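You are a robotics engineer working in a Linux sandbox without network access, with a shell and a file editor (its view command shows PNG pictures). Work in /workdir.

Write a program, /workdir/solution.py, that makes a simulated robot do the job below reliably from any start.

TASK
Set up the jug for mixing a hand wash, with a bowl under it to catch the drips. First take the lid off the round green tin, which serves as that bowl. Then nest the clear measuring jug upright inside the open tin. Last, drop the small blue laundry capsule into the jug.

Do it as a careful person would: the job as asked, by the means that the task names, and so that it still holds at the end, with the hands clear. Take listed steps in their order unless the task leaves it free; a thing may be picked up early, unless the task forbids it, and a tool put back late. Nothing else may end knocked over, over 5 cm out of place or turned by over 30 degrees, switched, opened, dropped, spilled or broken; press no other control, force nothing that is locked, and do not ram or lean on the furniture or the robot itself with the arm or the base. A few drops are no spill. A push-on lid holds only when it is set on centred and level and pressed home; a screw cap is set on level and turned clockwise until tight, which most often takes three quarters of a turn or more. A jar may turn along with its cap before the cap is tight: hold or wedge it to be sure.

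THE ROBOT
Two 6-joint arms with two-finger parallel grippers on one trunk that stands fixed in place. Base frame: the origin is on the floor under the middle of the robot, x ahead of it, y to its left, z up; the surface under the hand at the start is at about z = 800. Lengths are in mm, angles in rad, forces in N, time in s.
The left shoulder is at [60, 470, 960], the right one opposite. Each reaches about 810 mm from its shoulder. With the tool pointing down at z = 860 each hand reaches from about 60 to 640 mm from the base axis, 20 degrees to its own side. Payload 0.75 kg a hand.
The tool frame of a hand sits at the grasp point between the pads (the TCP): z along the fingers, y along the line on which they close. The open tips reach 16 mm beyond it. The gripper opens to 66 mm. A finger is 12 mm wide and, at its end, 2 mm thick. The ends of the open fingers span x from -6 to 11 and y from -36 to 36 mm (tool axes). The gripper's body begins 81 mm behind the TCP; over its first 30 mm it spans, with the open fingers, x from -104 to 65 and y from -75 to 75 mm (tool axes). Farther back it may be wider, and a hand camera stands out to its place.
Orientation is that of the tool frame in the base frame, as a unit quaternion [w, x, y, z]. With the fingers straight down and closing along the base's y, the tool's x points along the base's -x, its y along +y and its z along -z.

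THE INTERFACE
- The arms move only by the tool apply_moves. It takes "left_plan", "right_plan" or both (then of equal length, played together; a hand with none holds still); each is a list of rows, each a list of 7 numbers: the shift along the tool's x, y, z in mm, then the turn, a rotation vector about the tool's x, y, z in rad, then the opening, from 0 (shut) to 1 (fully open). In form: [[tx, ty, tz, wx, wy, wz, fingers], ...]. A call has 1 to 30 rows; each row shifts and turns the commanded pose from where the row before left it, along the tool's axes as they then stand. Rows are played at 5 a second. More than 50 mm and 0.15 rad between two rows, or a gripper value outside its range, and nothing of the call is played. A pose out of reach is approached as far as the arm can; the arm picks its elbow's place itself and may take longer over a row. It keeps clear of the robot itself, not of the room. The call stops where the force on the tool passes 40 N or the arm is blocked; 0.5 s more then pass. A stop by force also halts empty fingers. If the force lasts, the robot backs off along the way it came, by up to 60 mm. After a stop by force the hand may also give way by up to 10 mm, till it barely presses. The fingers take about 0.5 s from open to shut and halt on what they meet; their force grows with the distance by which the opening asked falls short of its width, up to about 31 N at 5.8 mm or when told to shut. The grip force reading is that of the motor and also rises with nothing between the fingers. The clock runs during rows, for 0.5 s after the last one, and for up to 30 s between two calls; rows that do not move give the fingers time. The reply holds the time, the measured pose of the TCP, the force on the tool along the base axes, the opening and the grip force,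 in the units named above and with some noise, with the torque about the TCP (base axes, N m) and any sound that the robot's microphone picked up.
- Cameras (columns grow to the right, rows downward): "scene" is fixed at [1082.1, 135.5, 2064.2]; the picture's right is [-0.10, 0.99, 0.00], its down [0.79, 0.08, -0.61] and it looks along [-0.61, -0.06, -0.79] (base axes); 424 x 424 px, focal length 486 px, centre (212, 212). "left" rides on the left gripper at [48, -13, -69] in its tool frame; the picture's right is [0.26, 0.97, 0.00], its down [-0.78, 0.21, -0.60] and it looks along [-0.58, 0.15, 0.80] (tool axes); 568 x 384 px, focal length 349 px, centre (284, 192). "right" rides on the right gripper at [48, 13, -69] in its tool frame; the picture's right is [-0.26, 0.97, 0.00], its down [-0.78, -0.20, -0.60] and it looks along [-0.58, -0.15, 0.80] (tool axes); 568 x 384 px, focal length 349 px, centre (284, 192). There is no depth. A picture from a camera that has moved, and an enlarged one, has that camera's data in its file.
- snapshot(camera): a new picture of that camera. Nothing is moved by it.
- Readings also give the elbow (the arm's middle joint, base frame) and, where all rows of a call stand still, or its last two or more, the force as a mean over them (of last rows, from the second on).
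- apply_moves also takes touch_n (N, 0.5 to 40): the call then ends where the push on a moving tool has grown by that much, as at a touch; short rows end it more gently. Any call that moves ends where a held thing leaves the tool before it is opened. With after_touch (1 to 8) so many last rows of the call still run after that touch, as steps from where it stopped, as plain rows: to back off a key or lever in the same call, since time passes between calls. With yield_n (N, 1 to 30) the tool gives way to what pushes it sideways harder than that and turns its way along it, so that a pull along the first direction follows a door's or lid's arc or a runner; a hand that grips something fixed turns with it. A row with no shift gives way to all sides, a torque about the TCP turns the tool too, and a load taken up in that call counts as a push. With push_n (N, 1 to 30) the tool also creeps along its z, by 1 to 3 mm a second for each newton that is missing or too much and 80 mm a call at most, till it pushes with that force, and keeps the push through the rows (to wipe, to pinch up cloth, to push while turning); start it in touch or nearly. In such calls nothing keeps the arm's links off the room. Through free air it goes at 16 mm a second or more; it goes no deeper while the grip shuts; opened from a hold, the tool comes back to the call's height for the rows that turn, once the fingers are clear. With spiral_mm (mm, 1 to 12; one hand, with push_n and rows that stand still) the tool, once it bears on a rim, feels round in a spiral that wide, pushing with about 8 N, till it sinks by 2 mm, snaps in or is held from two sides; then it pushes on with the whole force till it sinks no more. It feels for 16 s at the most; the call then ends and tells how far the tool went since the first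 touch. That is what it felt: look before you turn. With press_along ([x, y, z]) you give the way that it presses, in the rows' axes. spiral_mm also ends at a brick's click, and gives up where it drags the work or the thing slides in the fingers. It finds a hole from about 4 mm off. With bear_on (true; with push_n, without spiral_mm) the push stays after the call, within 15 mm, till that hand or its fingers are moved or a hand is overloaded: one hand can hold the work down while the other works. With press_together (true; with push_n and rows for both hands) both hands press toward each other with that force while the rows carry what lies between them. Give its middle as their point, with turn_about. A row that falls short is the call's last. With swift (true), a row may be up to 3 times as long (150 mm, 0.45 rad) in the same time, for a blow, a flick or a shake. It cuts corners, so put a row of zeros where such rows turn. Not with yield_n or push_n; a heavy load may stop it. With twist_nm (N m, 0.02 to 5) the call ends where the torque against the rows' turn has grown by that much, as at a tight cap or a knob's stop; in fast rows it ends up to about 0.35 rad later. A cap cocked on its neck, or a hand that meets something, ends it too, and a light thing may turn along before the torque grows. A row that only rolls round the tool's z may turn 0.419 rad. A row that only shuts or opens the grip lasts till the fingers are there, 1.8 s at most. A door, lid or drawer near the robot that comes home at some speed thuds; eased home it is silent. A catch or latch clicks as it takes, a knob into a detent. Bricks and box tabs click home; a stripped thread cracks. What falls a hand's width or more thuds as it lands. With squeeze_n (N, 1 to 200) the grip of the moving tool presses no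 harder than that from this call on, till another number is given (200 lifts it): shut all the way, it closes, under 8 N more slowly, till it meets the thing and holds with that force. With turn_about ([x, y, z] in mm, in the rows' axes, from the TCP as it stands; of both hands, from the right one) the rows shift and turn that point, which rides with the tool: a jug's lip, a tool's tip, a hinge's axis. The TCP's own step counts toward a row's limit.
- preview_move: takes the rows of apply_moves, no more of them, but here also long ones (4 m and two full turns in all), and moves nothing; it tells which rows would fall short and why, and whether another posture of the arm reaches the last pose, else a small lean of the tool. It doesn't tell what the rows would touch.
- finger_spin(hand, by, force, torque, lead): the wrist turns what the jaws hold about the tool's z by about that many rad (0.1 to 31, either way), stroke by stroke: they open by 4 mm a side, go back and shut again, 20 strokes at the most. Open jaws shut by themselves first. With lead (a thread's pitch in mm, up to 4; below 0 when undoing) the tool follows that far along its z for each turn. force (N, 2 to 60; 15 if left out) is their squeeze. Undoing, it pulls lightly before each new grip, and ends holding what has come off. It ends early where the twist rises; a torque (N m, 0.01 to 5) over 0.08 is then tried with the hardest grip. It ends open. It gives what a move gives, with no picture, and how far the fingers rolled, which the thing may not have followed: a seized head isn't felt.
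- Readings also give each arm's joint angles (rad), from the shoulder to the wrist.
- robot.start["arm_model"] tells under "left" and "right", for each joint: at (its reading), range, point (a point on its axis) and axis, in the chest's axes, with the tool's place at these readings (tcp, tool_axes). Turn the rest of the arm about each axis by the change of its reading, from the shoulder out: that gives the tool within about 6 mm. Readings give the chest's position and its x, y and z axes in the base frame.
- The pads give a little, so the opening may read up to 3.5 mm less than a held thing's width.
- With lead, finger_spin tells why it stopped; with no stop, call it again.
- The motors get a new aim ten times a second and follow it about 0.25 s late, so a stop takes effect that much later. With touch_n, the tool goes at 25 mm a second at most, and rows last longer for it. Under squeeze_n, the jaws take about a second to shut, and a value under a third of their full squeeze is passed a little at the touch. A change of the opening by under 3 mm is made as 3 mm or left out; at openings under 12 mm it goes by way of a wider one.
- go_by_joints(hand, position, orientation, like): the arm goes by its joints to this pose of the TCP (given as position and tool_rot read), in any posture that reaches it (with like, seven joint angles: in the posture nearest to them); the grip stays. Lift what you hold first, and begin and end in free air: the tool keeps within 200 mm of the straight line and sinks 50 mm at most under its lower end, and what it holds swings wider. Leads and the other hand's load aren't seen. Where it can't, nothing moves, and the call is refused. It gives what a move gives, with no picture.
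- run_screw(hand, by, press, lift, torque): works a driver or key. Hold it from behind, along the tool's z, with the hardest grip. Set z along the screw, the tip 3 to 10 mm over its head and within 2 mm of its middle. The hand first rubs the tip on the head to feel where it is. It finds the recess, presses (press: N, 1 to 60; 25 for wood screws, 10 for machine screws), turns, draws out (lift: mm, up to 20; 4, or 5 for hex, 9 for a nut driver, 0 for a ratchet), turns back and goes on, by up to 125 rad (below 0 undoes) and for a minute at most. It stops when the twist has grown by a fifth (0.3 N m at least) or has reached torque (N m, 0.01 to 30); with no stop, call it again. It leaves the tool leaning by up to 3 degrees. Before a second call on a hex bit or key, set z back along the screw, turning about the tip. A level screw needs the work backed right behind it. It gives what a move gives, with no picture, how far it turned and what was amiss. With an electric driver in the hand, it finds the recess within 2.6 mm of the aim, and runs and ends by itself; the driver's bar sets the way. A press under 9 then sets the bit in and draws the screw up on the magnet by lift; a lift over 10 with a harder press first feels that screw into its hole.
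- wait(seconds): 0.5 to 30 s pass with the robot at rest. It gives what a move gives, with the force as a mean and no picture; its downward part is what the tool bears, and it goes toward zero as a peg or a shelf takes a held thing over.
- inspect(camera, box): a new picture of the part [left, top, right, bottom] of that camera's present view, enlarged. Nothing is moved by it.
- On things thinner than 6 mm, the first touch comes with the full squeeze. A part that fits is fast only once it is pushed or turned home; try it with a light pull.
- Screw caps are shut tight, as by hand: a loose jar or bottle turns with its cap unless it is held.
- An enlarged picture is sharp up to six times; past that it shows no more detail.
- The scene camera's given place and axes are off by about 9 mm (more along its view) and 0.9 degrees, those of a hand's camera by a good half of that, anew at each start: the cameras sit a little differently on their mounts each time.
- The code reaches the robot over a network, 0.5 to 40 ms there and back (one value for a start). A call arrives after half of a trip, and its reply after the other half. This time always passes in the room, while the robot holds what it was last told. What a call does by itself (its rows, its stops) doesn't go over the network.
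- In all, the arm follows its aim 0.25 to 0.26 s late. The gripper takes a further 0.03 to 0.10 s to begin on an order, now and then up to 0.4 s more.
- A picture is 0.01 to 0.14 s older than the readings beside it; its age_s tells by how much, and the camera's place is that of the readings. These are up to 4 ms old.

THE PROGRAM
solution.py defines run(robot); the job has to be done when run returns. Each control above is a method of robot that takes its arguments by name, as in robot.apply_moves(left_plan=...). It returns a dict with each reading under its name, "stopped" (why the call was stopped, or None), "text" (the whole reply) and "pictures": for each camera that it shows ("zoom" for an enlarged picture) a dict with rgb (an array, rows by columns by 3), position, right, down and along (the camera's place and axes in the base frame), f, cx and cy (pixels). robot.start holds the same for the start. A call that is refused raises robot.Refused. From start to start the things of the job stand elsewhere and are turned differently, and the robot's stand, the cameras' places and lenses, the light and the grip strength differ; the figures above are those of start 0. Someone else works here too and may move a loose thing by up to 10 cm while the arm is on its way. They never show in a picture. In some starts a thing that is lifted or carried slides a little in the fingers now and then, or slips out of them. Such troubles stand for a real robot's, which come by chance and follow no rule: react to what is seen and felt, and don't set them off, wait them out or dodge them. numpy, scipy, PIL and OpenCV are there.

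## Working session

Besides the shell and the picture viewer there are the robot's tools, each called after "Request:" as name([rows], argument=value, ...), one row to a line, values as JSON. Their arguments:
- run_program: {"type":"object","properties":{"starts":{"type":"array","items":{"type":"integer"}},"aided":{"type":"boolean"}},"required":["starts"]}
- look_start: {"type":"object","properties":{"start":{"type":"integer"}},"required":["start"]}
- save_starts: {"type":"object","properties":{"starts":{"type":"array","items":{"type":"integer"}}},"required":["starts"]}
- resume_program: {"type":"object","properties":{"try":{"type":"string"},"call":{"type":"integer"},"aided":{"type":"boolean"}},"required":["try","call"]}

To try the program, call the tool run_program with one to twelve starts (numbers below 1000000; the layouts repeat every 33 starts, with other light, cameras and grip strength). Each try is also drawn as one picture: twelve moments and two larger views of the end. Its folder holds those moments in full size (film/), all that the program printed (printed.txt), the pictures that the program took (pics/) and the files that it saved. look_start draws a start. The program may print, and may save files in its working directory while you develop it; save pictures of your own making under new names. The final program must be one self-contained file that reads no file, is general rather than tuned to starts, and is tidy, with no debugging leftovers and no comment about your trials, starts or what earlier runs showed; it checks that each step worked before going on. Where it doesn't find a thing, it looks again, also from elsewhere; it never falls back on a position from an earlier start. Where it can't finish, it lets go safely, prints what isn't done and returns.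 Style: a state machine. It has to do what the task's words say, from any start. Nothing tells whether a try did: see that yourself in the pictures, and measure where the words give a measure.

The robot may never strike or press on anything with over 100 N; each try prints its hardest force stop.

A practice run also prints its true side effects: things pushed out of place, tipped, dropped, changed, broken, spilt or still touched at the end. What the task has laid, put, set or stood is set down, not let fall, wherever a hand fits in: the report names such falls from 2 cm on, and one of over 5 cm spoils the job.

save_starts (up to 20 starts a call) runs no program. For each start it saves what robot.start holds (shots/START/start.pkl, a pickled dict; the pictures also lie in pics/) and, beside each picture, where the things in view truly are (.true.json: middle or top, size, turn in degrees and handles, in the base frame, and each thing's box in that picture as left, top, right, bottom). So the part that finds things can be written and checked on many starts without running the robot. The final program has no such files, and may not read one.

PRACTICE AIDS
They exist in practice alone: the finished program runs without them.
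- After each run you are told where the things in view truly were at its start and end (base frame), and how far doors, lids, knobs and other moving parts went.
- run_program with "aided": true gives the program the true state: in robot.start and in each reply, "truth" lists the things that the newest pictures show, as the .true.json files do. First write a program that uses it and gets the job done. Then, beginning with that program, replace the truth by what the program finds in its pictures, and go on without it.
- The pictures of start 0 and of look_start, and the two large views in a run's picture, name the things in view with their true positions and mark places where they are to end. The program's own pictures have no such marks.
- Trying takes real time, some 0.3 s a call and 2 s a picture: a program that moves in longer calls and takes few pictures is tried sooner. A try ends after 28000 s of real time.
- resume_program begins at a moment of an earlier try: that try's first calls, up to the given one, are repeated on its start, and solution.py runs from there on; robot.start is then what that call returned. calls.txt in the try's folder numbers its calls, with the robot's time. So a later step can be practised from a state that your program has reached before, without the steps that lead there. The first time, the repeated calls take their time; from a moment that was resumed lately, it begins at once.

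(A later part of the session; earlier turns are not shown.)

```bash
cd /workdir && cat src/60_bench.py src/70_errand.py
```

```text
# ---------------------------------------------------------------- looking at the table

WORK_AREA = ((190, 710), (-640, 640))
CELL = 10
SEARCH_RADIUS = 130.0
HAND_ERROR = 50.0                   # by this much two views may differ on where a thing is
FINGER_ROOM = 55.0
LOOKOUT_HEIGHT = TABLE + 220        # least height of a hand that does not know what is under it


def table_points(spacing):
    x, y = grid(*(np.arange(low, high + 1, spacing) for low, high in WORK_AREA))
    return np.c_[x, y, np.full(len(x), TABLE)]


CELLS = table_points(CELL).reshape(-1, np.ptp(WORK_AREA[1]) // CELL + 1, 3)


def rest_pose(hand, yaw=0.0, lean=0.0):
    axes = tool_axes(yaw, lean)
    return Pose(hand.shoulder + (220, 30 * np.sign(hand.shoulder[1]), 390) + hand.last * axes[:, 2], axes)


def lookout(hand, place, best_slant):
    """The best pose from which a hand's camera looks down on a place, and its cost."""
    spin, slant, distance = grid(ring(16), np.linspace(0, 0.9, 10), (335.0, 375.0, 420.0, 480.0))
    sight = tool_axes(bearing(place - hand.shoulder), slant) @ about(2, spin)
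    cameras = Pose(flat(place) + TABLE * UP - distance[:, None] * sight[..., 2], sight @ about(0, -0.1))
    tools = cameras @ hand.mount.inverse()
    q = hand.solve(tools)
    costs = 6 * (slant - best_slant) ** 2 + 0.006 * distance + 0.1 * abs(q - hand.angles).sum(-1)
    costs[~hand.reaches(q) | (tools.position[:, 2] < LOOKOUT_HEIGHT)] = np.inf
    return tools[np.argmin(costs)], costs.min()


def outline(place, radius, height):
    return np.vstack([flat(place) + beads(16, radius, TABLE + z, 0)[:, :3] for z in (0, height)])


class Bench:
    """The things on the table as last seen, and the empty hands' moves over them."""

    def __init__(self, link):
        self.link = link
        self.hands = [Hand(link, side) for side in SIDES]
        self.things = {}
        self.views = []             # since the survey began
        self.scene = None
        self.front = np.inf         # the table is known to come this near to the robot

    def cylinders(self, but=None):
        return np.vstack([np.empty((0, 4))] + [t.cylinders for name, t in self.things.items() if name != but])

    def go(self, hand, pose, layer=ALL_THINGS):
        """Bring a hand to a pose, over the things; the other hand makes way first."""
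        for other in self.hands:
            if other is not hand:
                self.park(other)
        self.fly(hand, pose, layer)

    def fly(self, hand, pose, layer=ALL_THINGS):
        cylinders = np.vstack([self.cylinders(), layer])
        hand.follow(route(hand, hand.tool, pose, cylinders, hand_spheres(hand.gap))[0])

    def park(self, hand):
        if norm(hand.tool.position - rest_pose(hand).position) > 40:
            self.fly(hand, rest_pose(hand))

    def forget_views(self):
        self.views, self.scene = [], None

    def look_at(self, place, slant=0.0):
        options = [(hand, *lookout(hand, place, slant)) for hand in self.hands]
        hand, pose, cost = min(options, key=lambda option: option[2])
        if not np.isfinite(cost):
            raise Setback("no hand can look there")
        self.go(hand, pose)
        self.views.append(hand.look())
        return hand, self.views[-1]

    def places(self, kinds):
        """Where to look for a thing: where it was, where the scene camera suggests, everywhere."""
        last = self.things.get(kinds[0].name)
        if last:
            yield last.position
        if self.scene is None:
            for hand in self.hands:
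                self.park(hand)
            self.scene = View(self.link.picture("scene"))
        points = table_points(6)
        score = np.max([scores(self.scene, kind.round_shape or kind.shape, points + kind.foot * UP, np.eye(3), 1)
                        for kind in kinds], 0)
        yield from points[peaks(points, score * (score > 0.3), 2, 90.0)]
        near = last.position if last else points.mean(0)
        sweep = lattice((330.0, 510.0), np.linspace(-475, 475, 6), TABLE)
        yield from sweep[np.argsort(norm(sweep - near))]

    def sight(self, kinds, place, radius, more_slant=0.0):
        hand, view = self.look_at(place, kinds[0].slant + more_slant)
        found = [(sighting, kind) for kind in kinds if (sighting := locate(view, kind, place, radius))]
        if not found:
            return None, None
        sighting, kind = max(found, key=lambda option: option[0].merit)
        if kind not in CAPSULES:
            hand.level_by(view, sighting)
        return sighting, kind

    def find(self, *kinds):
        """Find a thing that may look like any of these kinds; one that is partly hidden is viewed again."""
        for place in self.places(kinds):
            sighting, kind = self.sight(kinds, place, SEARCH_RADIUS)
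            for radius, more_slant in ((50.0, 0.0), (20.0, 0.35)):
                if sighting and sighting.seen < 0.7:
                    sighting, kind = self.sight(kinds, sighting.pose.position, radius, more_slant)
            if sighting:
                position = flat(sighting.pose.position) + (TABLE + kind.foot) * UP
                self.things[kind.name] = Thing(kind, Pose(position, sighting.pose.axes))
                return self.things[kind.name]
        raise Setback(f"the {kinds[0].name} is nowhere to be seen")

    def find_nested(self):
        """The jug, if the newest view shows it standing in the tin."""
        view, tin = self.views[-1], self.things["tin"]
        outer = "jug" in self.things and track(view, tin, HAND_ERROR)
        inner = outer and locate_nested(view, self.things["jug"], outer.pose)
        if inner:
            relative = outer.pose.inverse() @ inner.pose
            self.things["jug"] = Thing(replace(JUG, shape=partial(nested_shape, relative)), tin.pose @ relative)
            return self.things["jug"]
        return None

    def floor_plan(self):
        """Which cells of the table were seen bare, and which were seen and never bare."""
        bare, seen = np.zeros((2, *CELLS.shape[:2]), bool)
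        for view in self.views:
            view = copy(view)
            view.valid = view.valid.copy()
            for thing in self.things.values():
                view.hide(outline(thing.position, thing.kind.radius + 12, thing.kind.foot + thing.kind.height), 2)
            pixels = view.project(CELLS)
            shown = view.sees(pixels) & (CELLS[..., 0] > self.front) & (unit(view.pose.position - CELLS)[..., 2] > 0.6)
            if shown.sum() < 100:
                continue
            colour = cv2.remap(cv2.GaussianBlur(view.rgb, (0, 0), 3).astype(np.float32),
                               pixels.astype(np.float32), None, cv2.INTER_LINEAR)
            light = np.log(colour.mean(-1) + 30)
            odd = shown & ((light > np.percentile(light[shown], 35) + 0.42)
                           | (np.ptp(colour, axis=-1) > 0.3 * (colour.max(-1) + 20)))
            odd = cv2.dilate(odd.astype(np.uint8), np.ones((3, 3))) > 0
            bare |= shown & ~odd
            seen |= shown | odd
        return bare, seen & ~bare

    def spots(self, thing):
        """Spots with room for a thing, the best first: each with its cost and whether it was seen bare."""
        bare, cluttered = self.floor_plan()
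        radius = max(thing.kind.radius, FINGER_ROOM)
        cover = disc(round(radius / CELL) - 1)
        unknown = cv2.filter2D((~bare).astype(np.float32), -1, cover / cover.sum())
        room = CELL * cv2.distanceTransform((~cluttered).astype(np.uint8), cv2.DIST_L2, 5).clip(0, 50) - radius
        usable = (room > 0) & (CELLS[..., 0] > self.front + thing.kind.foot_radius - CELL)
        costs = 0.15 * norm(flat(CELLS - thing.position)) + 15 * unknown - 0.5 * np.minimum(room, 30)
        for other in self.things.values():
            if other is not thing:
                room = cylinder_gap(CELLS[..., None, :], thing.kind.foot_radius, other.cylinders)
                usable &= (room > 25) & (norm(flat(CELLS - other.position)) > other.kind.radius + thing.kind.foot_radius)
                costs -= np.minimum(room, 45) if other.kind is TIN else 0.7 * np.minimum(room, 100)
        return [(tuple(CELLS[usable][i]), costs[usable][i] / 30, unknown[usable][i] < 0.04)
                for i in peaks(CELLS[usable], 1000 - costs[usable], 80, 35.0)]

    def plan_aside(self, thing, planner):
        """The best of a planner's plans to put a thing on a bare spot."""
        planner, looked = cache(planner), []
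        for _ in range(8):
            plan, least, is_bare = None, np.inf, True
            for spot, cost, bare in self.spots(thing):
                if cost < least and (option := planner(spot)) and cost + option.cost < least:
                    plan, least, is_bare = option, cost + option.cost, bare
            if is_bare or any(norm(plan.goal.position - place) < 30 for place in looked):
                return plan
            looked.append(plan.goal.position)
            self.look_at(plan.goal.position)
        return None


# ---------------------------------------------------------------- handling

JUG_SEAT = Pose(np.array([3.0, 0.0, TIN_FLOOR]))        # off centre, so that its handle clears the tin
LAST_LEG = TIN_RADIUS + JUG_FOOT + 15
SINKING_FORCE = 7.0         # what the joints' friction reads as while the hand sinks freely


class Errand:
    """One thing's way from where it lies to where it is let go."""

    def __init__(self, bench, plan):
        self.bench, self.plan = bench, plan
        self.hand, self.grip, self.kind = plan.hand, plan.grip, plan.thing.kind
        self.first_grasp = self.grasp = plan.grasp
        self.origin = plan.thing.pose
        self.holding = False

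    @property
    def sag(self):
        """By how much the hand was lower than it read when it took the thing."""
        return np.clip(self.origin.position[2] - self.plan.thing.position[2], 0.0, 15.0)

    def look(self):
        view = self.hand.look()
        if self.holding and self.kind in CAPSULES:
            bulk = np.vstack([beads(12, self.kind.radius + 3, z, 0)[:, :3] for z in (-4, self.kind.height + 2)])
            view.hide((self.hand.tool @ self.grasp.inverse()).apply(bulk), 4)
        return view

    def watch(self, name, radius):
        """Measure a thing's pose anew from the hand."""
        thing, view = self.bench.things[name], self.look()
        sighting = track(view, thing, radius)
        if sighting is None:
            raise Setback(f"the {name} is no longer where it was")
        if thing.kind not in CAPSULES:
            self.hand.level_by(view, sighting)
        self.bench.things[name] = Thing(thing.kind, sighting.pose)
        return sighting.pose

    def steer(self):
        """Come down to the grasp in stages, looking after every move; gives the thing's pose."""
        hand, name = self.hand, self.kind.name
        pose = self.watch(name, HAND_ERROR)
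        for height in (self.grip.depth + 13, 10.0, 0.0):
            for attempt in range(6):
                hand.move((pose @ self.grasp).shifted(height * UP), 10.0)
                pose = self.watch(name, 12.0)
                miss = pose.apply(self.grasp.position) + height * UP - hand.tool.position
                miss = miss @ about(2, bearing(hand.tool.axes[:, 1]) + np.pi / 2)
                if (abs(miss) < np.array(self.grip.tolerance) * (1 + height / self.grip.depth + attempt / 4)).all():
                    break
            else:
                raise Setback(f"the hand does not settle over the {name}")
        return pose

    def pick_up(self):
        hand, grip = self.hand, self.grip
        self.bench.go(hand, (self.plan.thing.pose @ self.grasp).shifted((grip.depth + HOVER) * UP), SMALL_THINGS)
        hand.grip(grip.open_gap)
        self.origin = self.steer()
        miss = (self.origin @ self.grasp).inverse().apply(hand.tool.position)
        self.first_grasp = self.grasp = self.grasp @ Pose(miss * (1, 0, 1))
        hand.grip(0.0, 6, squeeze_n=grip.squeeze)
        self.holding = True
        self.check_hold()
        hand.move(hand.tool.shifted(18 * UP), 5.0)
        self.check_hold()

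    def check_hold(self):
        least, most = self.grip.held_gaps
        self.holding = self.holding and least < self.hand.gap < most
        if not self.holding:
            raise Setback(f"the {self.kind.name} is not in the fingers")

    def watch_load(self):
        """Measure how the thing sits in the fingers now."""
        self.check_hold()
        view, tool = self.hand.look(), self.hand.tool
        if self.kind.held_shape and (sighting := track_held(view, self.kind, tool, self.first_grasp)):
            self.grasp = sighting.pose.inverse() @ tool
        return view

    def bring(self, pose, step):
        """Move the held thing to a pose, setting it upright as far as the reach allows."""
        pose = pose.shifted(self.sag * UP)
        planned = (pose @ self.plan.grasp).axes
        righting = turn_vector(swing(planned @ self.grasp.axes[2], UP))
        for share in (1.0, 0.5, 0.0):
            tool = Pose(pose.position, turn(share * righting) @ planned @ self.grasp.axes.T) @ self.grasp
            if self.hand.reaches(self.hand.solve(tool), 0.3):
                break
        self.hand.move(tool, step)
        self.check_hold()

    def carry(self):
        """Bring the thing over its goal, with a look at it before it comes over what stands there."""
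        start, goal = carried(self.origin), carried(self.plan.goal)
        way = goal.position - start.position
        share = 1 - LAST_LEG / max(norm(way), 1.0)
        halt = start.shifted(share * way).turned(about(2, share * wrap(goal.yaw - start.yaw)))
        for pose in (start, halt, goal) if share > 0.25 else (start, goal):
            self.watch_load()
            self.bring(pose, 16.0)

    def set_down(self, pose):
        """Lower the thing until it stands, let go and rise."""
        hand = self.hand
        self.watch_load()
        self.bring(pose.shifted(12 * UP), 8.0)
        pressed = 0.0
        for _ in range(22):
            height = hand.reading.position[2]
            hand.push(-2.5 * UP)
            pressed = max(pressed + 2.5 - (height - hand.reading.position[2]), 0)
            if pressed > (2.5 if hand.force[2] > SINKING_FORCE + 4 else 6.0):
                break
        hand.push(0.7 * pressed * UP)
        self.bench.things[self.kind.name] = Thing(self.kind, pose)
        self.let_go()

    def let_go(self):
        self.hand.grip(max(self.grip.open_gap - 10, self.hand.gap + 12), 4, squeeze_n=200)
        self.holding = False
        self.hand.follow(ascent(self.hand, self.hand.tool, self.hand.tool.position[2] + self.grip.depth + HOVER, 10.0))
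        self.hand.grip(FULL_GAP)

    def put_aside(self):
        self.pick_up()
        self.carry()
        self.set_down(self.plan.goal)

    def centre_over_tin(self, height):
        """Bring the jug's foot over the tin's middle at this height; gives the pose that it is to have."""
        for attempt in range(6):
            view, tin = self.watch_load(), self.bench.things["tin"]
            sighting = track(view, tin, HAND_ERROR) or locate(view, TIN, tin.position, SEARCH_RADIUS)
            if sighting is None:
                raise Setback("the tin is not under the jug")
            self.bench.things["tin"] = Thing(TIN, sighting.pose)
            goal = Pose(flat(sighting.pose.position) + TABLE * UP, self.plan.goal.axes) @ JUG_SEAT
            jug = self.hand.tool @ self.grasp.inverse()
            if norm(flat(jug.position - goal.position)) < 5 + attempt:
                return goal
            self.bring(goal.shifted((height - TIN_FLOOR) * UP), 8.0)
        raise Setback("the jug does not settle over the tin")

    def nest(self):
        self.pick_up()
        self.carry()
        goal = self.centre_over_tin(CARRY_HEIGHT)
        for height in (72.0, 45.0):
            self.bring(goal.shifted((height - TIN_FLOOR) * UP), 8.0)
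            goal = self.centre_over_tin(height)
        self.set_down(goal)

    def drop(self):
        self.pick_up()
        hand, tool = self.hand, self.plan.goal @ self.plan.grasp
        jug = self.bench.things["jug"]
        relative = jug.pose.inverse() @ tool
        cylinders = np.vstack([self.bench.cylinders(but="capsule"), SMALL_THINGS])
        riding = loaded_spheres(self.kind, self.grasp)
        hand.follow(route(hand, hand.tool, viewpoint(hand, self.look(), tool, jug, riding), cylinders, riding, 25.0)[0])
        self.check_hold()
        tool = Pose(self.watch("jug", HAND_ERROR).apply(relative.position), tool.axes)
        for pose in (above_mouth(tool), tool):
            hand.move(pose, 10.0)
        self.bench.things["capsule"] = Thing(self.kind, jug.pose)
        self.let_go()

    def break_off(self):
        """Put a held thing back, and take the open hand away."""
        least, most = self.grip.held_gaps
        if self.holding and least < self.hand.gap < most:
            back = Pose(self.origin.position, about(2, self.origin.yaw))
            riding = loaded_spheres(self.kind, self.grasp)
            self.hand.follow(route(self.hand, self.hand.tool, (back @ self.grasp).shifted(25 * UP),
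                                   self.bench.cylinders(but=self.kind.name), riding, 20.0)[0])
            self.set_down(back)
        else:
            self.let_go()
```

```bash
cd /workdir && cat src/80_job.py; cat dev/t_debug.py dev/t_inject.py dev/inject.py dev/t_tipped.py
```

```text
# ---------------------------------------------------------------- the job

class State(Enum):
    PREPARE = auto()
    SURVEY = auto()
    OPEN_TIN = auto()
    NEST_JUG = auto()
    DROP_CAPSULE = auto()
    RELAY = auto()
    RECOVER = auto()
    WITHDRAW = auto()
    END = auto()


STEPS = {State.OPEN_TIN: "take the lid off the tin",
         State.NEST_JUG: "nest the jug in the tin",
         State.DROP_CAPSULE: "drop the capsule into the jug"}
ROOMY, NORMAL, TIGHT = -0.6, 0.0, 0.5       # how much of the arms' reserves a plan spends
MOST_SURVEYS = 16
MOST_SETBACKS, MOST_ALIKE = 10, 4


class Job:
    """The state machine: each state's method returns the next state."""

    def __init__(self, robot):
        self.robot = robot
        self.bench = Bench(Link(robot))
        self.errand = None
        self.undone = list(STEPS)
        self.surveys = 0
        self.setbacks = Counter()
        self.detour = None
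        self.relayed = set()

    def run(self):
        state = State.PREPARE
        while state is not State.END:
            try:
                state = getattr(self, state.name.lower())()
            except (Setback, self.robot.Refused) as trouble:
                print(f"{state.name}: {trouble}")
                self.setbacks[str(trouble)] += 1
                state = State.RECOVER if self.setbacks.total() < MOST_SETBACKS + 4 else State.END
        for step in self.undone:
            print(f"Not done: {STEPS[step]}.")

    def prepare(self):
        """Calibrate each hand's camera on its fingers, with something light behind them."""
        for hand in self.bench.hands:
            self.bench.park(hand)
            hand.anchor()
            hand.grip(FULL_GAP)
            for yaw, lean in ((0.0, 0.9), (0.0, 1.2), (0.7, 0.9), (-0.7, 0.9), (0.0, 0.3)):
                self.bench.fly(hand, rest_pose(hand, yaw, lean))
                if hand.calibrate():
                    break
        return State.SURVEY

    def survey(self):
        """Find all things, and choose the first step that is not done."""
        bench = self.bench
        bench.forget_views()
        self.surveys += 1
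        lid = bench.find(SEATED_LID, LID)
        if lid.kind is SEATED_LID:
            tin = bench.things["tin"] = Thing(TIN, Pose(flat(lid.position) + TABLE * UP))
        else:
            tin = bench.find(TIN)
        jug = (lid.kind is LID and bench.find_nested()) or bench.find(JUG)
        if blue_in(bench.views[-1], jug):
            capsule = bench.things["capsule"] = Thing(CAPSULES[0], jug.pose)
        else:
            capsule = bench.find(*CAPSULES)
        if self.surveys == 1 or not np.isfinite(bench.front):
            bench.front = min(tin.position[0] - TIN_RADIUS, jug.position[0] - JUG_FOOT)
        done = {State.OPEN_TIN: lid.kind is LID,
                State.NEST_JUG: norm(flat(jug.position - tin.position)) < JUG_FOOT and jug.pose.tilt < 0.12,
                State.DROP_CAPSULE: norm(flat(capsule.position - jug.position)) < JUG_FOOT - 5}
        self.undone = [step for step in STEPS if not done[step]]
        return self.undone[0] if self.undone and self.surveys < MOST_SURVEYS else State.WITHDRAW

    def open_tin(self):
        lid = self.bench.things["lid"]
        cylinders = np.vstack([self.bench.things[name].cylinders for name in ("jug", "capsule")])
        for slack in (NORMAL, TIGHT):
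            plan = self.bench.plan_aside(lid, lambda spot: cheapest(
                plan_move(hand, lid, spot, cylinders, slack) for hand in self.bench.hands))
            if plan:
                return self.carry_out(plan, Errand.put_aside)
        raise Setback("there is no spot for the lid within reach")

    def nest_jug(self):
        jug, capsule = self.bench.things["jug"], self.bench.things["capsule"]
        plan = self.plan_nesting(jug, self.slack_for("jug"))
        if plan is None:
            self.detour = self.plan_relay(jug, self.plan_nesting)
            if self.detour is None:
                raise Setback("the jug is out of reach")
            return State.RELAY
        plan_dropping = partial(self.plan_dropping, Thing(JUG, plan.goal))
        if plan_dropping(capsule, self.slack_for("capsule")) is None:
            self.detour = self.plan_relay(capsule, plan_dropping)
            if self.detour:
                return State.RELAY
        return self.carry_out(plan, Errand.nest)

    def drop_capsule(self):
        jug, capsule = self.bench.things["jug"], self.bench.things["capsule"]
        for slack in (NORMAL, TIGHT):
            if plan := self.plan_dropping(jug, capsule, slack):
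                return self.carry_out(plan, Errand.drop)
        self.detour = self.plan_relay(capsule, partial(self.plan_dropping, jug))
        if self.detour is None:
            raise Setback("the capsule is out of reach")
        return State.RELAY

    def relay(self):
        """No hand can take a thing straight to its goal: put it where one can."""
        self.relayed.add(self.detour.thing.kind.name)
        return self.carry_out(self.detour, Errand.put_aside)

    def recover(self):
        if self.errand:
            self.errand.hand.mishaps.append(self.errand.hand.tool)
            self.errand.break_off()
            self.errand = None
        hopeful = self.setbacks.total() < MOST_SETBACKS and max(self.setbacks.values()) < MOST_ALIKE
        return State.SURVEY if hopeful else State.WITHDRAW

    def withdraw(self):
        for hand in self.bench.hands:
            self.bench.park(hand)
        return State.END

    def carry_out(self, plan, action):
        self.errand = Errand(self.bench, plan)
        action(self.errand)
        self.errand = None
        return State.SURVEY

    def slack_for(self, name):
        """A thing that has been relayed already is rather fetched at a stretch than relayed again."""
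        return TIGHT if name in self.relayed else NORMAL

    def plan_nesting(self, jug, slack):
        tin, capsule = self.bench.things["tin"], self.bench.things["capsule"]
        spot = flat(tin.position) + (TABLE + TIN_FLOOR) * UP

        def hindrance(goals):
            return 4 * np.maximum(1 - norm(flat(goals.apply((HANDLE_BAR, 0, 0)) - capsule.position)) / 180, 0)

        cylinders = self.bench.cylinders(but="jug")
        return cheapest(plan_move(hand, jug, spot, cylinders, slack, hindrance) for hand in self.bench.hands)

    def plan_dropping(self, jug, capsule, slack):
        cylinders = np.vstack([jug.cylinders] + [self.bench.things[name].cylinders for name in ("tin", "lid")])
        return cheapest(plan_drop(hand, capsule, jug, cylinders, slack) for hand in self.bench.hands)

    def plan_relay(self, thing, plan_next):
        """A plan to put a thing on a spot from which the next step has a plan."""
        cylinders = self.bench.cylinders(but=thing.kind.name)

        def planner(slack, next_slack, spot):
            plan = cheapest(plan_move(hand, thing, spot, cylinders, slack) for hand in self.bench.hands)
            following = plan and plan_next(Thing(thing.kind, plan.goal), next_slack)
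            return following and replace(plan, cost=plan.cost + 2 * following.cost)

        for slacks in ((NORMAL, ROOMY), (TIGHT, ROOMY), (TIGHT, NORMAL), (TIGHT, TIGHT)):
            if plan := self.bench.plan_aside(thing, partial(planner, *slacks)):
                return plan
        return None


def run(robot):
    Job(robot).run()


# ---- dev instrumentation
_plain_run = run
def run(robot):
    import sys,os,time,pickle,traceback; sys.path.insert(0,'/workdir/dev'); from wrap import Logged
    np.set_printoptions(precision=1,suppress=True,linewidth=200)
    G=globals(); r=Logged(robot); os.makedirs('dbg',exist_ok=True); cnt=[0]
    NAMES={'lid':'lid','tin':'mending tin','jug':'measuring jug','capsule':'laundry capsule'}
    def truth(kind):
        t=r.truth.get(NAMES[kind.name]) or (r.truth.get('mending tin') if kind.name=='lid' else None)
        if not t or 'yaw' not in t: return None
        p=np.array([*t['centre'][:2],t['foot_top_z'][0]+(46 if t['name']!=NAMES[kind.name] else 0)])
        return p-14*heading(np.radians(t['yaw'])) if kind.name=='jug' else p
    last={}
    b0=G['best_of']
    def best(ss,*a): ss=list(ss); last["s"]=ss; return b0(ss,*a)
    G['best_of']=best
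    def spy(name,getkind):
        f=G[name]
        def g(view,*a,**k):
            t=time.process_time(); last['s']=[]; s=f(view,*a,**k); kind=getkind(a); x=s or max(last['s'],key=lambda s:s.merit,default=None); cnt[0]+=1
            im=(255*(view.rgb/255.)**0.75).astype(np.uint8); T=truth(kind)
            if x:
                for c in (kind.held_shape if name=='track_held' else jug_top_shape if name=='locate_nested' else kind.shape)(x.pose.inverse().apply(view.pose.position)):
                    px=trace(view,c,x.pose.position,x.pose.axes)[1]
                    for p,w,b in zip(px,c.weight*np.ones(len(px)),view.sees(px,c.edge.clear)):
                        if w>0 and b: cv2.circle(im,(int(p[0]*8),int(p[1]*8)),12,(255,0,0) if s else (255,0,255),-1,cv2.LINE_AA,3)
            msg=f"{name} {kind.name}{int(kind.foot)} "+(f"{'ok' if s else 'NO'} {x.support:.2f}/{x.seen:.2f}" if x else 'NONE')
            cv2.putText(im,f"{cnt[0]} {msg}",(3,18),0,0.6,(255,255,0),2); cv2.imwrite(f'dbg/{cnt[0]:03d}.jpg',im[...,::-1])
            pickle.dump((r.n,name,(view.pose.position,view.pose.axes),cv2.imencode('.png',view.valid)[1],[(('T',z.kind.name,z.kind.foot,z.pose.position,z.pose.axes) if isinstance(z,Thing) else ('K',z.name,z.foot) if isinstance(z,Kind) else ('P',z.position,z.axes) if isinstance(z,Pose) else ('V',z)) for z in a],getattr(view,'n',0)),open(f'dbg/{cnt[0]:03d}.pk','wb'))
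            r.say(f' #{cnt[0]}',msg,*((x.pose.position,'tilt %.1f yaw %.0f'%(np.degrees(x.pose.tilt),np.degrees(x.pose.yaw)),*(('err',x.pose.position-T) if T is not None else ())) if x else ()),'%.1fs'%(time.process_time()-t))
            return s
        G[name]=g
    for n in ('locate','track','track_held','locate_nested'):
        if n in G: spy(n,lambda a:getattr(a[0],'kind',a[0]))
    def after(cls,name,fn,before=None):
        f=getattr(cls,name)
        def g(self,*a,**k):
            if before: before(self,*a,**k)
            x=f(self,*a,**k)
            if fn: fn(self,x,*a,**k)
            return x
        setattr(cls,name,g)
    after(Hand,'look',lambda s,v:setattr(v,'n',r.n))
    after(Hand,'calibrate',lambda s,x:r.say('calib',s.side,x,s.mount.position-s.given_mount.position))
    after(Hand,'move',lambda s,x,p,*a:r.say('  move',s.side[0],p.position,'miss',s.tool.position-p.position,'F',s.force,'gap',s.gap,'str',int(s.stretch(s.angles))))
    after(Hand,'push',lambda s,x,d:r.say('  push',d[2].round(1),s.tool.position,'F',s.force))
    after(Hand,'grip',lambda s,x,*a,**k:r.say('  grip',a[0],s.gap,s.tool.position))
    after(Bench,'fly',lambda s,x,h,p,*a:r.say('  fly',h.side[0],p.position,'miss',h.tool.position-p.position,'q',h.angles))
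    def plan(s,p,a):
        T=p.thing.pose@p.grasp; r.say('PLAN',a.__name__,p.thing.kind.name,p.hand.side,'cost %.1f lean %.2f az %.0f'%(p.cost,np.arcsin(-T.axes[2,0]),np.degrees(bearing(p.grasp.position))),'goal',p.goal.position,'q',p.hand.solve(T),'offs',np.degrees(p.hand.offsets))
    after(Job,'carry_out',None,plan)
    def fp(s,x):
        cv2.imwrite(f'dbg/map{r.n:03d}.png',cv2.resize(np.dstack([x[0]*0,x[0]*160,x[1]*255]).astype(np.uint8)[::-1,::-1],None,fx=5,fy=5,interpolation=0))
    after(Bench,'floor_plan',fp)
    for st in State:
        if st is not State.END: after(Job,st.name.lower(),None,lambda s,n=st.name:r.say('STATE',n,'t=%.0f'%r.state['clock']))
    G['print']=lambda *a:(r.say('PRINT',*a),__import__('builtins').print(*a))
    if 'dev_hook' in G: dev_hook(r,after)
    try: _plain_run(r)
    except Exception: r.say(traceback.format_exc()); print("CRASH",traceback.format_exc()[-200:])
    r.say('END t=%.0f'%r.state['clock'],'MB',__import__('resource').getrusage(0).ru_maxrss//1024,'cpu %.0f'%time.process_time())


def dev_hook(r,after):
    """drop a thing on purpose: inject.json maps 'tinx,tiny' -> [name, distance from the tin, stop after the next survey]"""
    import json
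    t=r.truth.get('mending tin'); spec=json.load(open('/workdir/dev/inject.json')).get('%d,%d'%tuple(t['centre'][:2])) if t else None
    if not spec: return
    name,dist,halt=spec; done=[]; c0=Errand.carry
    def carry(s):
        if done or s.kind.name!=name: return c0(s)
        done.append(1); h=s.hand; a,b=carried(s.origin),carried(s.plan.goal); s.bring(a,16.); u=unit(b.position-a.position)
        s.bring(b.shifted(-(dist+8)*u) if name=='jug' else a.shifted((dist-8)*u),16.)
        h.opening=(h.gap+10)/66
        try: h.move(h.tool.shifted(16*u),8.)
        except Setback: pass
        h.move(h.tool.shifted(30*UP)); h.grip(0.); raise Setback('injected drop')
    Errand.carry=carry
    if halt:
        def sv(s):
            if not done: return s0(s)
            s.bench.look_at(s.bench.things['tin'].position,0.5)
            for sl,d in ((0,(25,-20,0)),(.35,(-20,0,0)),(.7,(0,20,0))):
                s.bench.look_at(np.array(r.truth['measuring jug' if name=='jug' else 'lid']['centre'])+d,sl)
                locate(s.bench.views[-1],JUG if name=='jug' else LID,np.array(r.truth['measuring jug' if name=='jug' else 'lid']['centre'])+d,130.)
            r.say('TRUTH',spec,r.truth['measuring jug' if name=='jug' else 'lid']); s.undone=[]; return State.END
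        s0=Job.survey; Job.survey=sv
from env import *
spec=eval(sys.argv[1]);json.dump({'%d,%d'%tuple(shot(s%33)[1]['mending tin'].position[:2]):v for s,v in spec.items()},open('/workdir/dev/inject.json','w'))
from replay import *
import env
b0=best_of;L={}
def best_of(ss,*a): L['s']=sorted(ss,key=lambda s:-s.merit);return L['s'][0] if ss else None
env.best_of=best_of;ims=[]
for pat in sys.argv[1:]:
  pat,_,ids=pat.partition(':');prev=None
  for id,v,fn,a,e in calls(pat,'locate',ids=eval('[%s]'%ids)):
    if a[0].name not in('jug','lid'): continue
    t=e['truth'].get('measuring jug' if a[0] is JUG else 'lid')
    if not t or not(t.get('tilt',0)>8 or t['foot_top_z'][0]>855): continue
    if a[0] is JUG: v.hide(outline(np.array(e['truth']['mending tin']['centre']),TIN_RADIUS+6,TIN_HEIGHT),2)
    pv,prev=prev,(id[:12],v)
    if not pv or pv[0]!=id[:12]: continue
    K=TIPPED_JUG if a[0] is JUG else TIPPED_LID;t0=time.time();s=locate_tipped([pv[1],v],K,np.array(t['centre'])+(30,-40,0),a[2])
    err=lambda s:s.pose.apply((14,0,72) if K is TIPPED_JUG else (0,0,17))-t['centre']
    other=[o for o in L['s'] if norm(o.pose.position-s.pose.position)>25]
    print(id[9:],'%.2f/%.2f'%(s.support,s.seen),err(s).round(),'tilt %.0f/%d'%(np.degrees(s.pose.tilt),t['tilt']),'h %.0f'%norm(s.pose.apply((94,0,80) if K is TIPPED_JUG else (0,0,30))-t['handles'][0]-err(s)),'2nd %.2f'%(other[0].merit if other else 0),'%.0fs'%(time.time()-t0),flush=True)
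    cv2.imwrite('/tmp/tip_%s.png'%id[9:].replace(':','_'),draw(v,K.shape,s.pose,id[9:])[...,::-1])
```

```bash
cd /workdir && cat dev/wrap.py dev/sumr.py dev/lg.sh dev/ed.py dev/replay.py dev/env.py && cat src/*.py > solution.py && python3 -c "import ast;ast.parse(open('/workdir/solution.py').read())" && cp solution.py bak/v2.py && du -sh runs && df -h /workdir | tail -1
```

```text
"""dev only: logs every call of the robot"""
import pickle,builtins,traceback,time,cv2,numpy as np
class Logged:
    def __init__(s,robot):
        s._r=robot;s.start=robot.start;s.Refused=robot.Refused;s.n=0;s.state=robot.start;s.truth={}
        s.f=open('log.pk','wb');s.out=open('out.txt','w');s._put('start',{},robot.start)
    def _put(s,name,k,r):
        if 'left_position' in r: s.state=r
        for t in r.get('truth',[]): s.truth[t['name']]=t
        r=dict(r);r['pictures']={c:dict(p,rgb=cv2.imencode('.png',p['rgb'])[1]) for c,p in r.get('pictures',{}).items()}
        pickle.dump(dict(n=s.n,name=name,args=k,reply=r,tag=getattr(s,'_tag',''),truth=dict(s.truth),state={a:b for a,b in s.state.items() if a not in('pictures','truth','text')}),s.f);s.f.flush()
    def __getattr__(s,name):
        if name.startswith('_'): raise AttributeError(name)
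        def f(**k):
            r=getattr(s._r,name)(**k);s.n+=1;s._put(name,k,r)
            import re
            x=[l for l in r['text'].split('\n') if not re.match(r'(left_|right_|clock|chest|taken|\d\.\d+ times|(left|right) joints allow|stops so far)',l)]
            if x: s.say('  !!',[l[:130] for l in x])
            return r
        return f
    def say(s,*a): builtins.print(s.n,*a,file=s.out,flush=True)
import sys,glob,re
cap=int(sys.argv[2]) if len(sys.argv)>2 else 8
for d in sorted(glob.glob('/workdir/runs/'+sys.argv[1]),key=lambda d:(d.split('_start')[0],int(re.findall(r'\d+',d)[-1]))):
    L=open(d+'/out.txt').read().split('\n')
    print(d.split('/')[-1],' '.join(l.split()[2][:4] for l in L if ' STATE ' in l and 'SURVEY' not in l and 'PREPARE' not in l)[:90],L[-2][:80])
    X=[l for l in L if re.search(r'PRINT|!!|calib.*False|locate (jug|tin)\d+ NO|track\w* \w+ NO|Error',l) and 'pop' not in l and 'thud' not in l]
    for l in X[:cap]: print('    ',re.sub(' +',' ',l)[:130])
    if len(X)>cap: print('     ...',len(X))
#!/bin/bash
# lg.sh run from to [grep]
awk -v a=$2 -v b=$3 '$1+0>=a && $1+0<=b' /workdir/runs/$1/out.txt | grep -E "${4:-.}" | sed -E 's/([0-9]{2,})\.[0-9]?([] ])/\1\2/g; s/ [0-9.]+s$//; s/\[ +/[/g' | tr -s ' ' | cut -c1-135 | head -${5:-70}
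def sub(f,a,b,n=1):
    f='/workdir/src/'+f+'.py' if '/' not in f else f
    s=open(f).read(); assert s.count(a)>=1,(f,a); open(f,'w').write(s.replace(a,b) if n==0 else s.replace(a,b,n))
def cut(f,a,b,new):
    f='/workdir/src/'+f+'.py' if '/' not in f else f
    s=open(f).read(); i=s.index(a); j=s.index(b,i) if b else len(s); open(f,'w').write(s[:i]+new+s[j:])
from env import *
KN={('lid',0):LID,('lid',46):SEATED_LID,('tin',0):TIN,('jug',0):JUG,('capsule',0):CAPSULES[0]}
def calls(pat,fn=None,kind=None,ids=None):
    for run in sorted(glob.glob('/workdir/runs/'+pat)):
        want={}
        for f in sorted(glob.glob(run+'/dbg/*.pk')):
            i=int(f[-6:-3]);n,name,vp,valid,args,vn=pickle.load(open(f,'rb'))
            if (fn and name!=fn) or (kind and args[0][1]!=kind) or (ids and i not in ids): continue
            a=[Thing(KN[z[1],int(z[2])],Pose(z[3],z[4])) if z[0]=='T' else KN[z[1],int(z[2])] if z[0]=='K' else Pose(z[1],z[2]) if z[0]=='P' else z[1] for z in args]
            want.setdefault(vn,[]).append((i,name,vp,valid,a))
        if not want: continue
        with open(run+'/log.pk','rb') as f:
            while want:
                e=pickle.load(f)
                for i,name,vp,valid,a in want.pop(e['n'],[]):
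                    p=dict(list(e['reply']['pictures'].values())[0]);p['rgb']=cv2.imdecode(p['rgb'],1)
                    v=View(p,Pose(*vp));v.valid=cv2.imdecode(valid,0)
                    yield os.path.basename(run)+':%d'%i,v,globals()[name],a,e
def brief(s): return 'NO' if not s else f"{s.support:.2f}/{s.seen:.2f} {s.pose.position} t{np.degrees(s.pose.tilt):.1f} y{np.degrees(s.pose.yaw):.0f}"
import sys,glob,pickle,json,time,os
sys.path.insert(0,'/workdir/dev')
from data import *
for _f in sorted(glob.glob('/workdir/src/*.py')): exec(compile(open(_f).read(),_f,'exec'))
np.set_printoptions(precision=1,suppress=True,linewidth=200)
def tool_of(state,h):
    q=state[h+'_tool_rot'];return Pose(np.array(state[h+'_position']),Rotation.from_quat(q[1:]+q[:1]).as_matrix())
def true_pose(t):
    y=np.radians(t['yaw']);p=np.array([*t['centre'][:2],t['foot_top_z'][0]])
    if t['name']=='measuring jug': p=p-14*heading(y)
    return Pose(p,about(2,y))
def items(pat):
    for run in sorted(glob.glob('/workdir/runs/'+pat)):
        for e in entries(run):
            if e['name'] in('snapshot','inspect'):
                e['run']=os.path.basename(run);e['cam']=e['args']['camera'];e['pic']=list(e['reply']['pictures'].values())[0]
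                e['shut']='lid' not in e['truth'] or e['truth']['lid']['foot_top_z'][0]>830 and e['truth']['lid']['foot_top_z'][0]<850
                yield e
def draw(view,shape,pose,text='',im=None,col=(255,0,0)):
    im=lab(view.rgb,text) if im is None else im
    for c in shape(pose.inverse().apply(view.pose.position)):
        _,px,n=trace(view,c,pose.position,pose.axes);w=c.weight*np.ones(len(px));s=view.sees(px)
        for p,a,b in zip(px,w,s):
            if a>0 and abs(p).max()<3000: cv2.circle(im,(int(p[0]*8),int(p[1]*8)),10,col if b else (0,0,255),-1,cv2.LINE_AA,3)
    return im
def crop(im,view,P,mm,size=256):
    u=view.project(P);k=size/(2*mm*view.scale(P));return cv2.warpAffine(im,np.array([[k,0,size/2-k*u[0]],[0,k,size/2-k*u[1]]]),(size,size),flags=cv2.INTER_AREA)
class _R: pass
def hands_of(start):
    r=_R();r.start=start;link=Link(r);return link,{s:Hand(link,s) for s in SIDES}
def hviews(pat):
    """entries with calibrated hand views"""
    for run in sorted(glob.glob('/workdir/runs/'+pat)):
        link,H=hands_of(next(entries(run))['reply'])
        for e in items(os.path.basename(run)):
            link.readings=e['state']
            if e['cam']=='scene': e['view']=View(e['pic'])
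            else:
                h=e['hand']=H[e['cam']]
                link.picture=lambda c:e['pic']
                if e['tag']=='fingers': assert h.calibrate()
                e['view']=h.look()
            e['H']=H
            yield e
def shade(im,view):
    im=im.copy();c,_=cv2.findContours(1-view.valid,cv2.RETR_LIST,cv2.CHAIN_APPROX_NONE);cv2.drawContours(im,c,-1,(0,120,255),1);return im
def shot(s):
    st=pickle.load(open(f'/workdir/shots/{s}/start.pkl','rb'));tr={}
    for f in glob.glob(f'/workdir/shots/{s}/pics/*.true.json'):
        t=json.load(open(f));tr.update({t['name']:t for t in (t if isinstance(t,list) else t['things'])})
    return st,{n:true_pose(t) for n,t in tr.items() if 'yaw' in t}
def show(p):
    if not p: return '      ---      '
    T=p.thing.pose@p.grasp;q=p.hand.solve(T)
    return f"{p.hand.side[0]} c{p.cost:4.1f} l{np.arcsin(-T.axes[2,0]):5.2f} az{np.degrees(bearing(p.grasp.position)):4.0f} q5 {q[5]:4.1f}"
2.3G	runs
/dev/vda        252G  3.9G   78G   5% /
```

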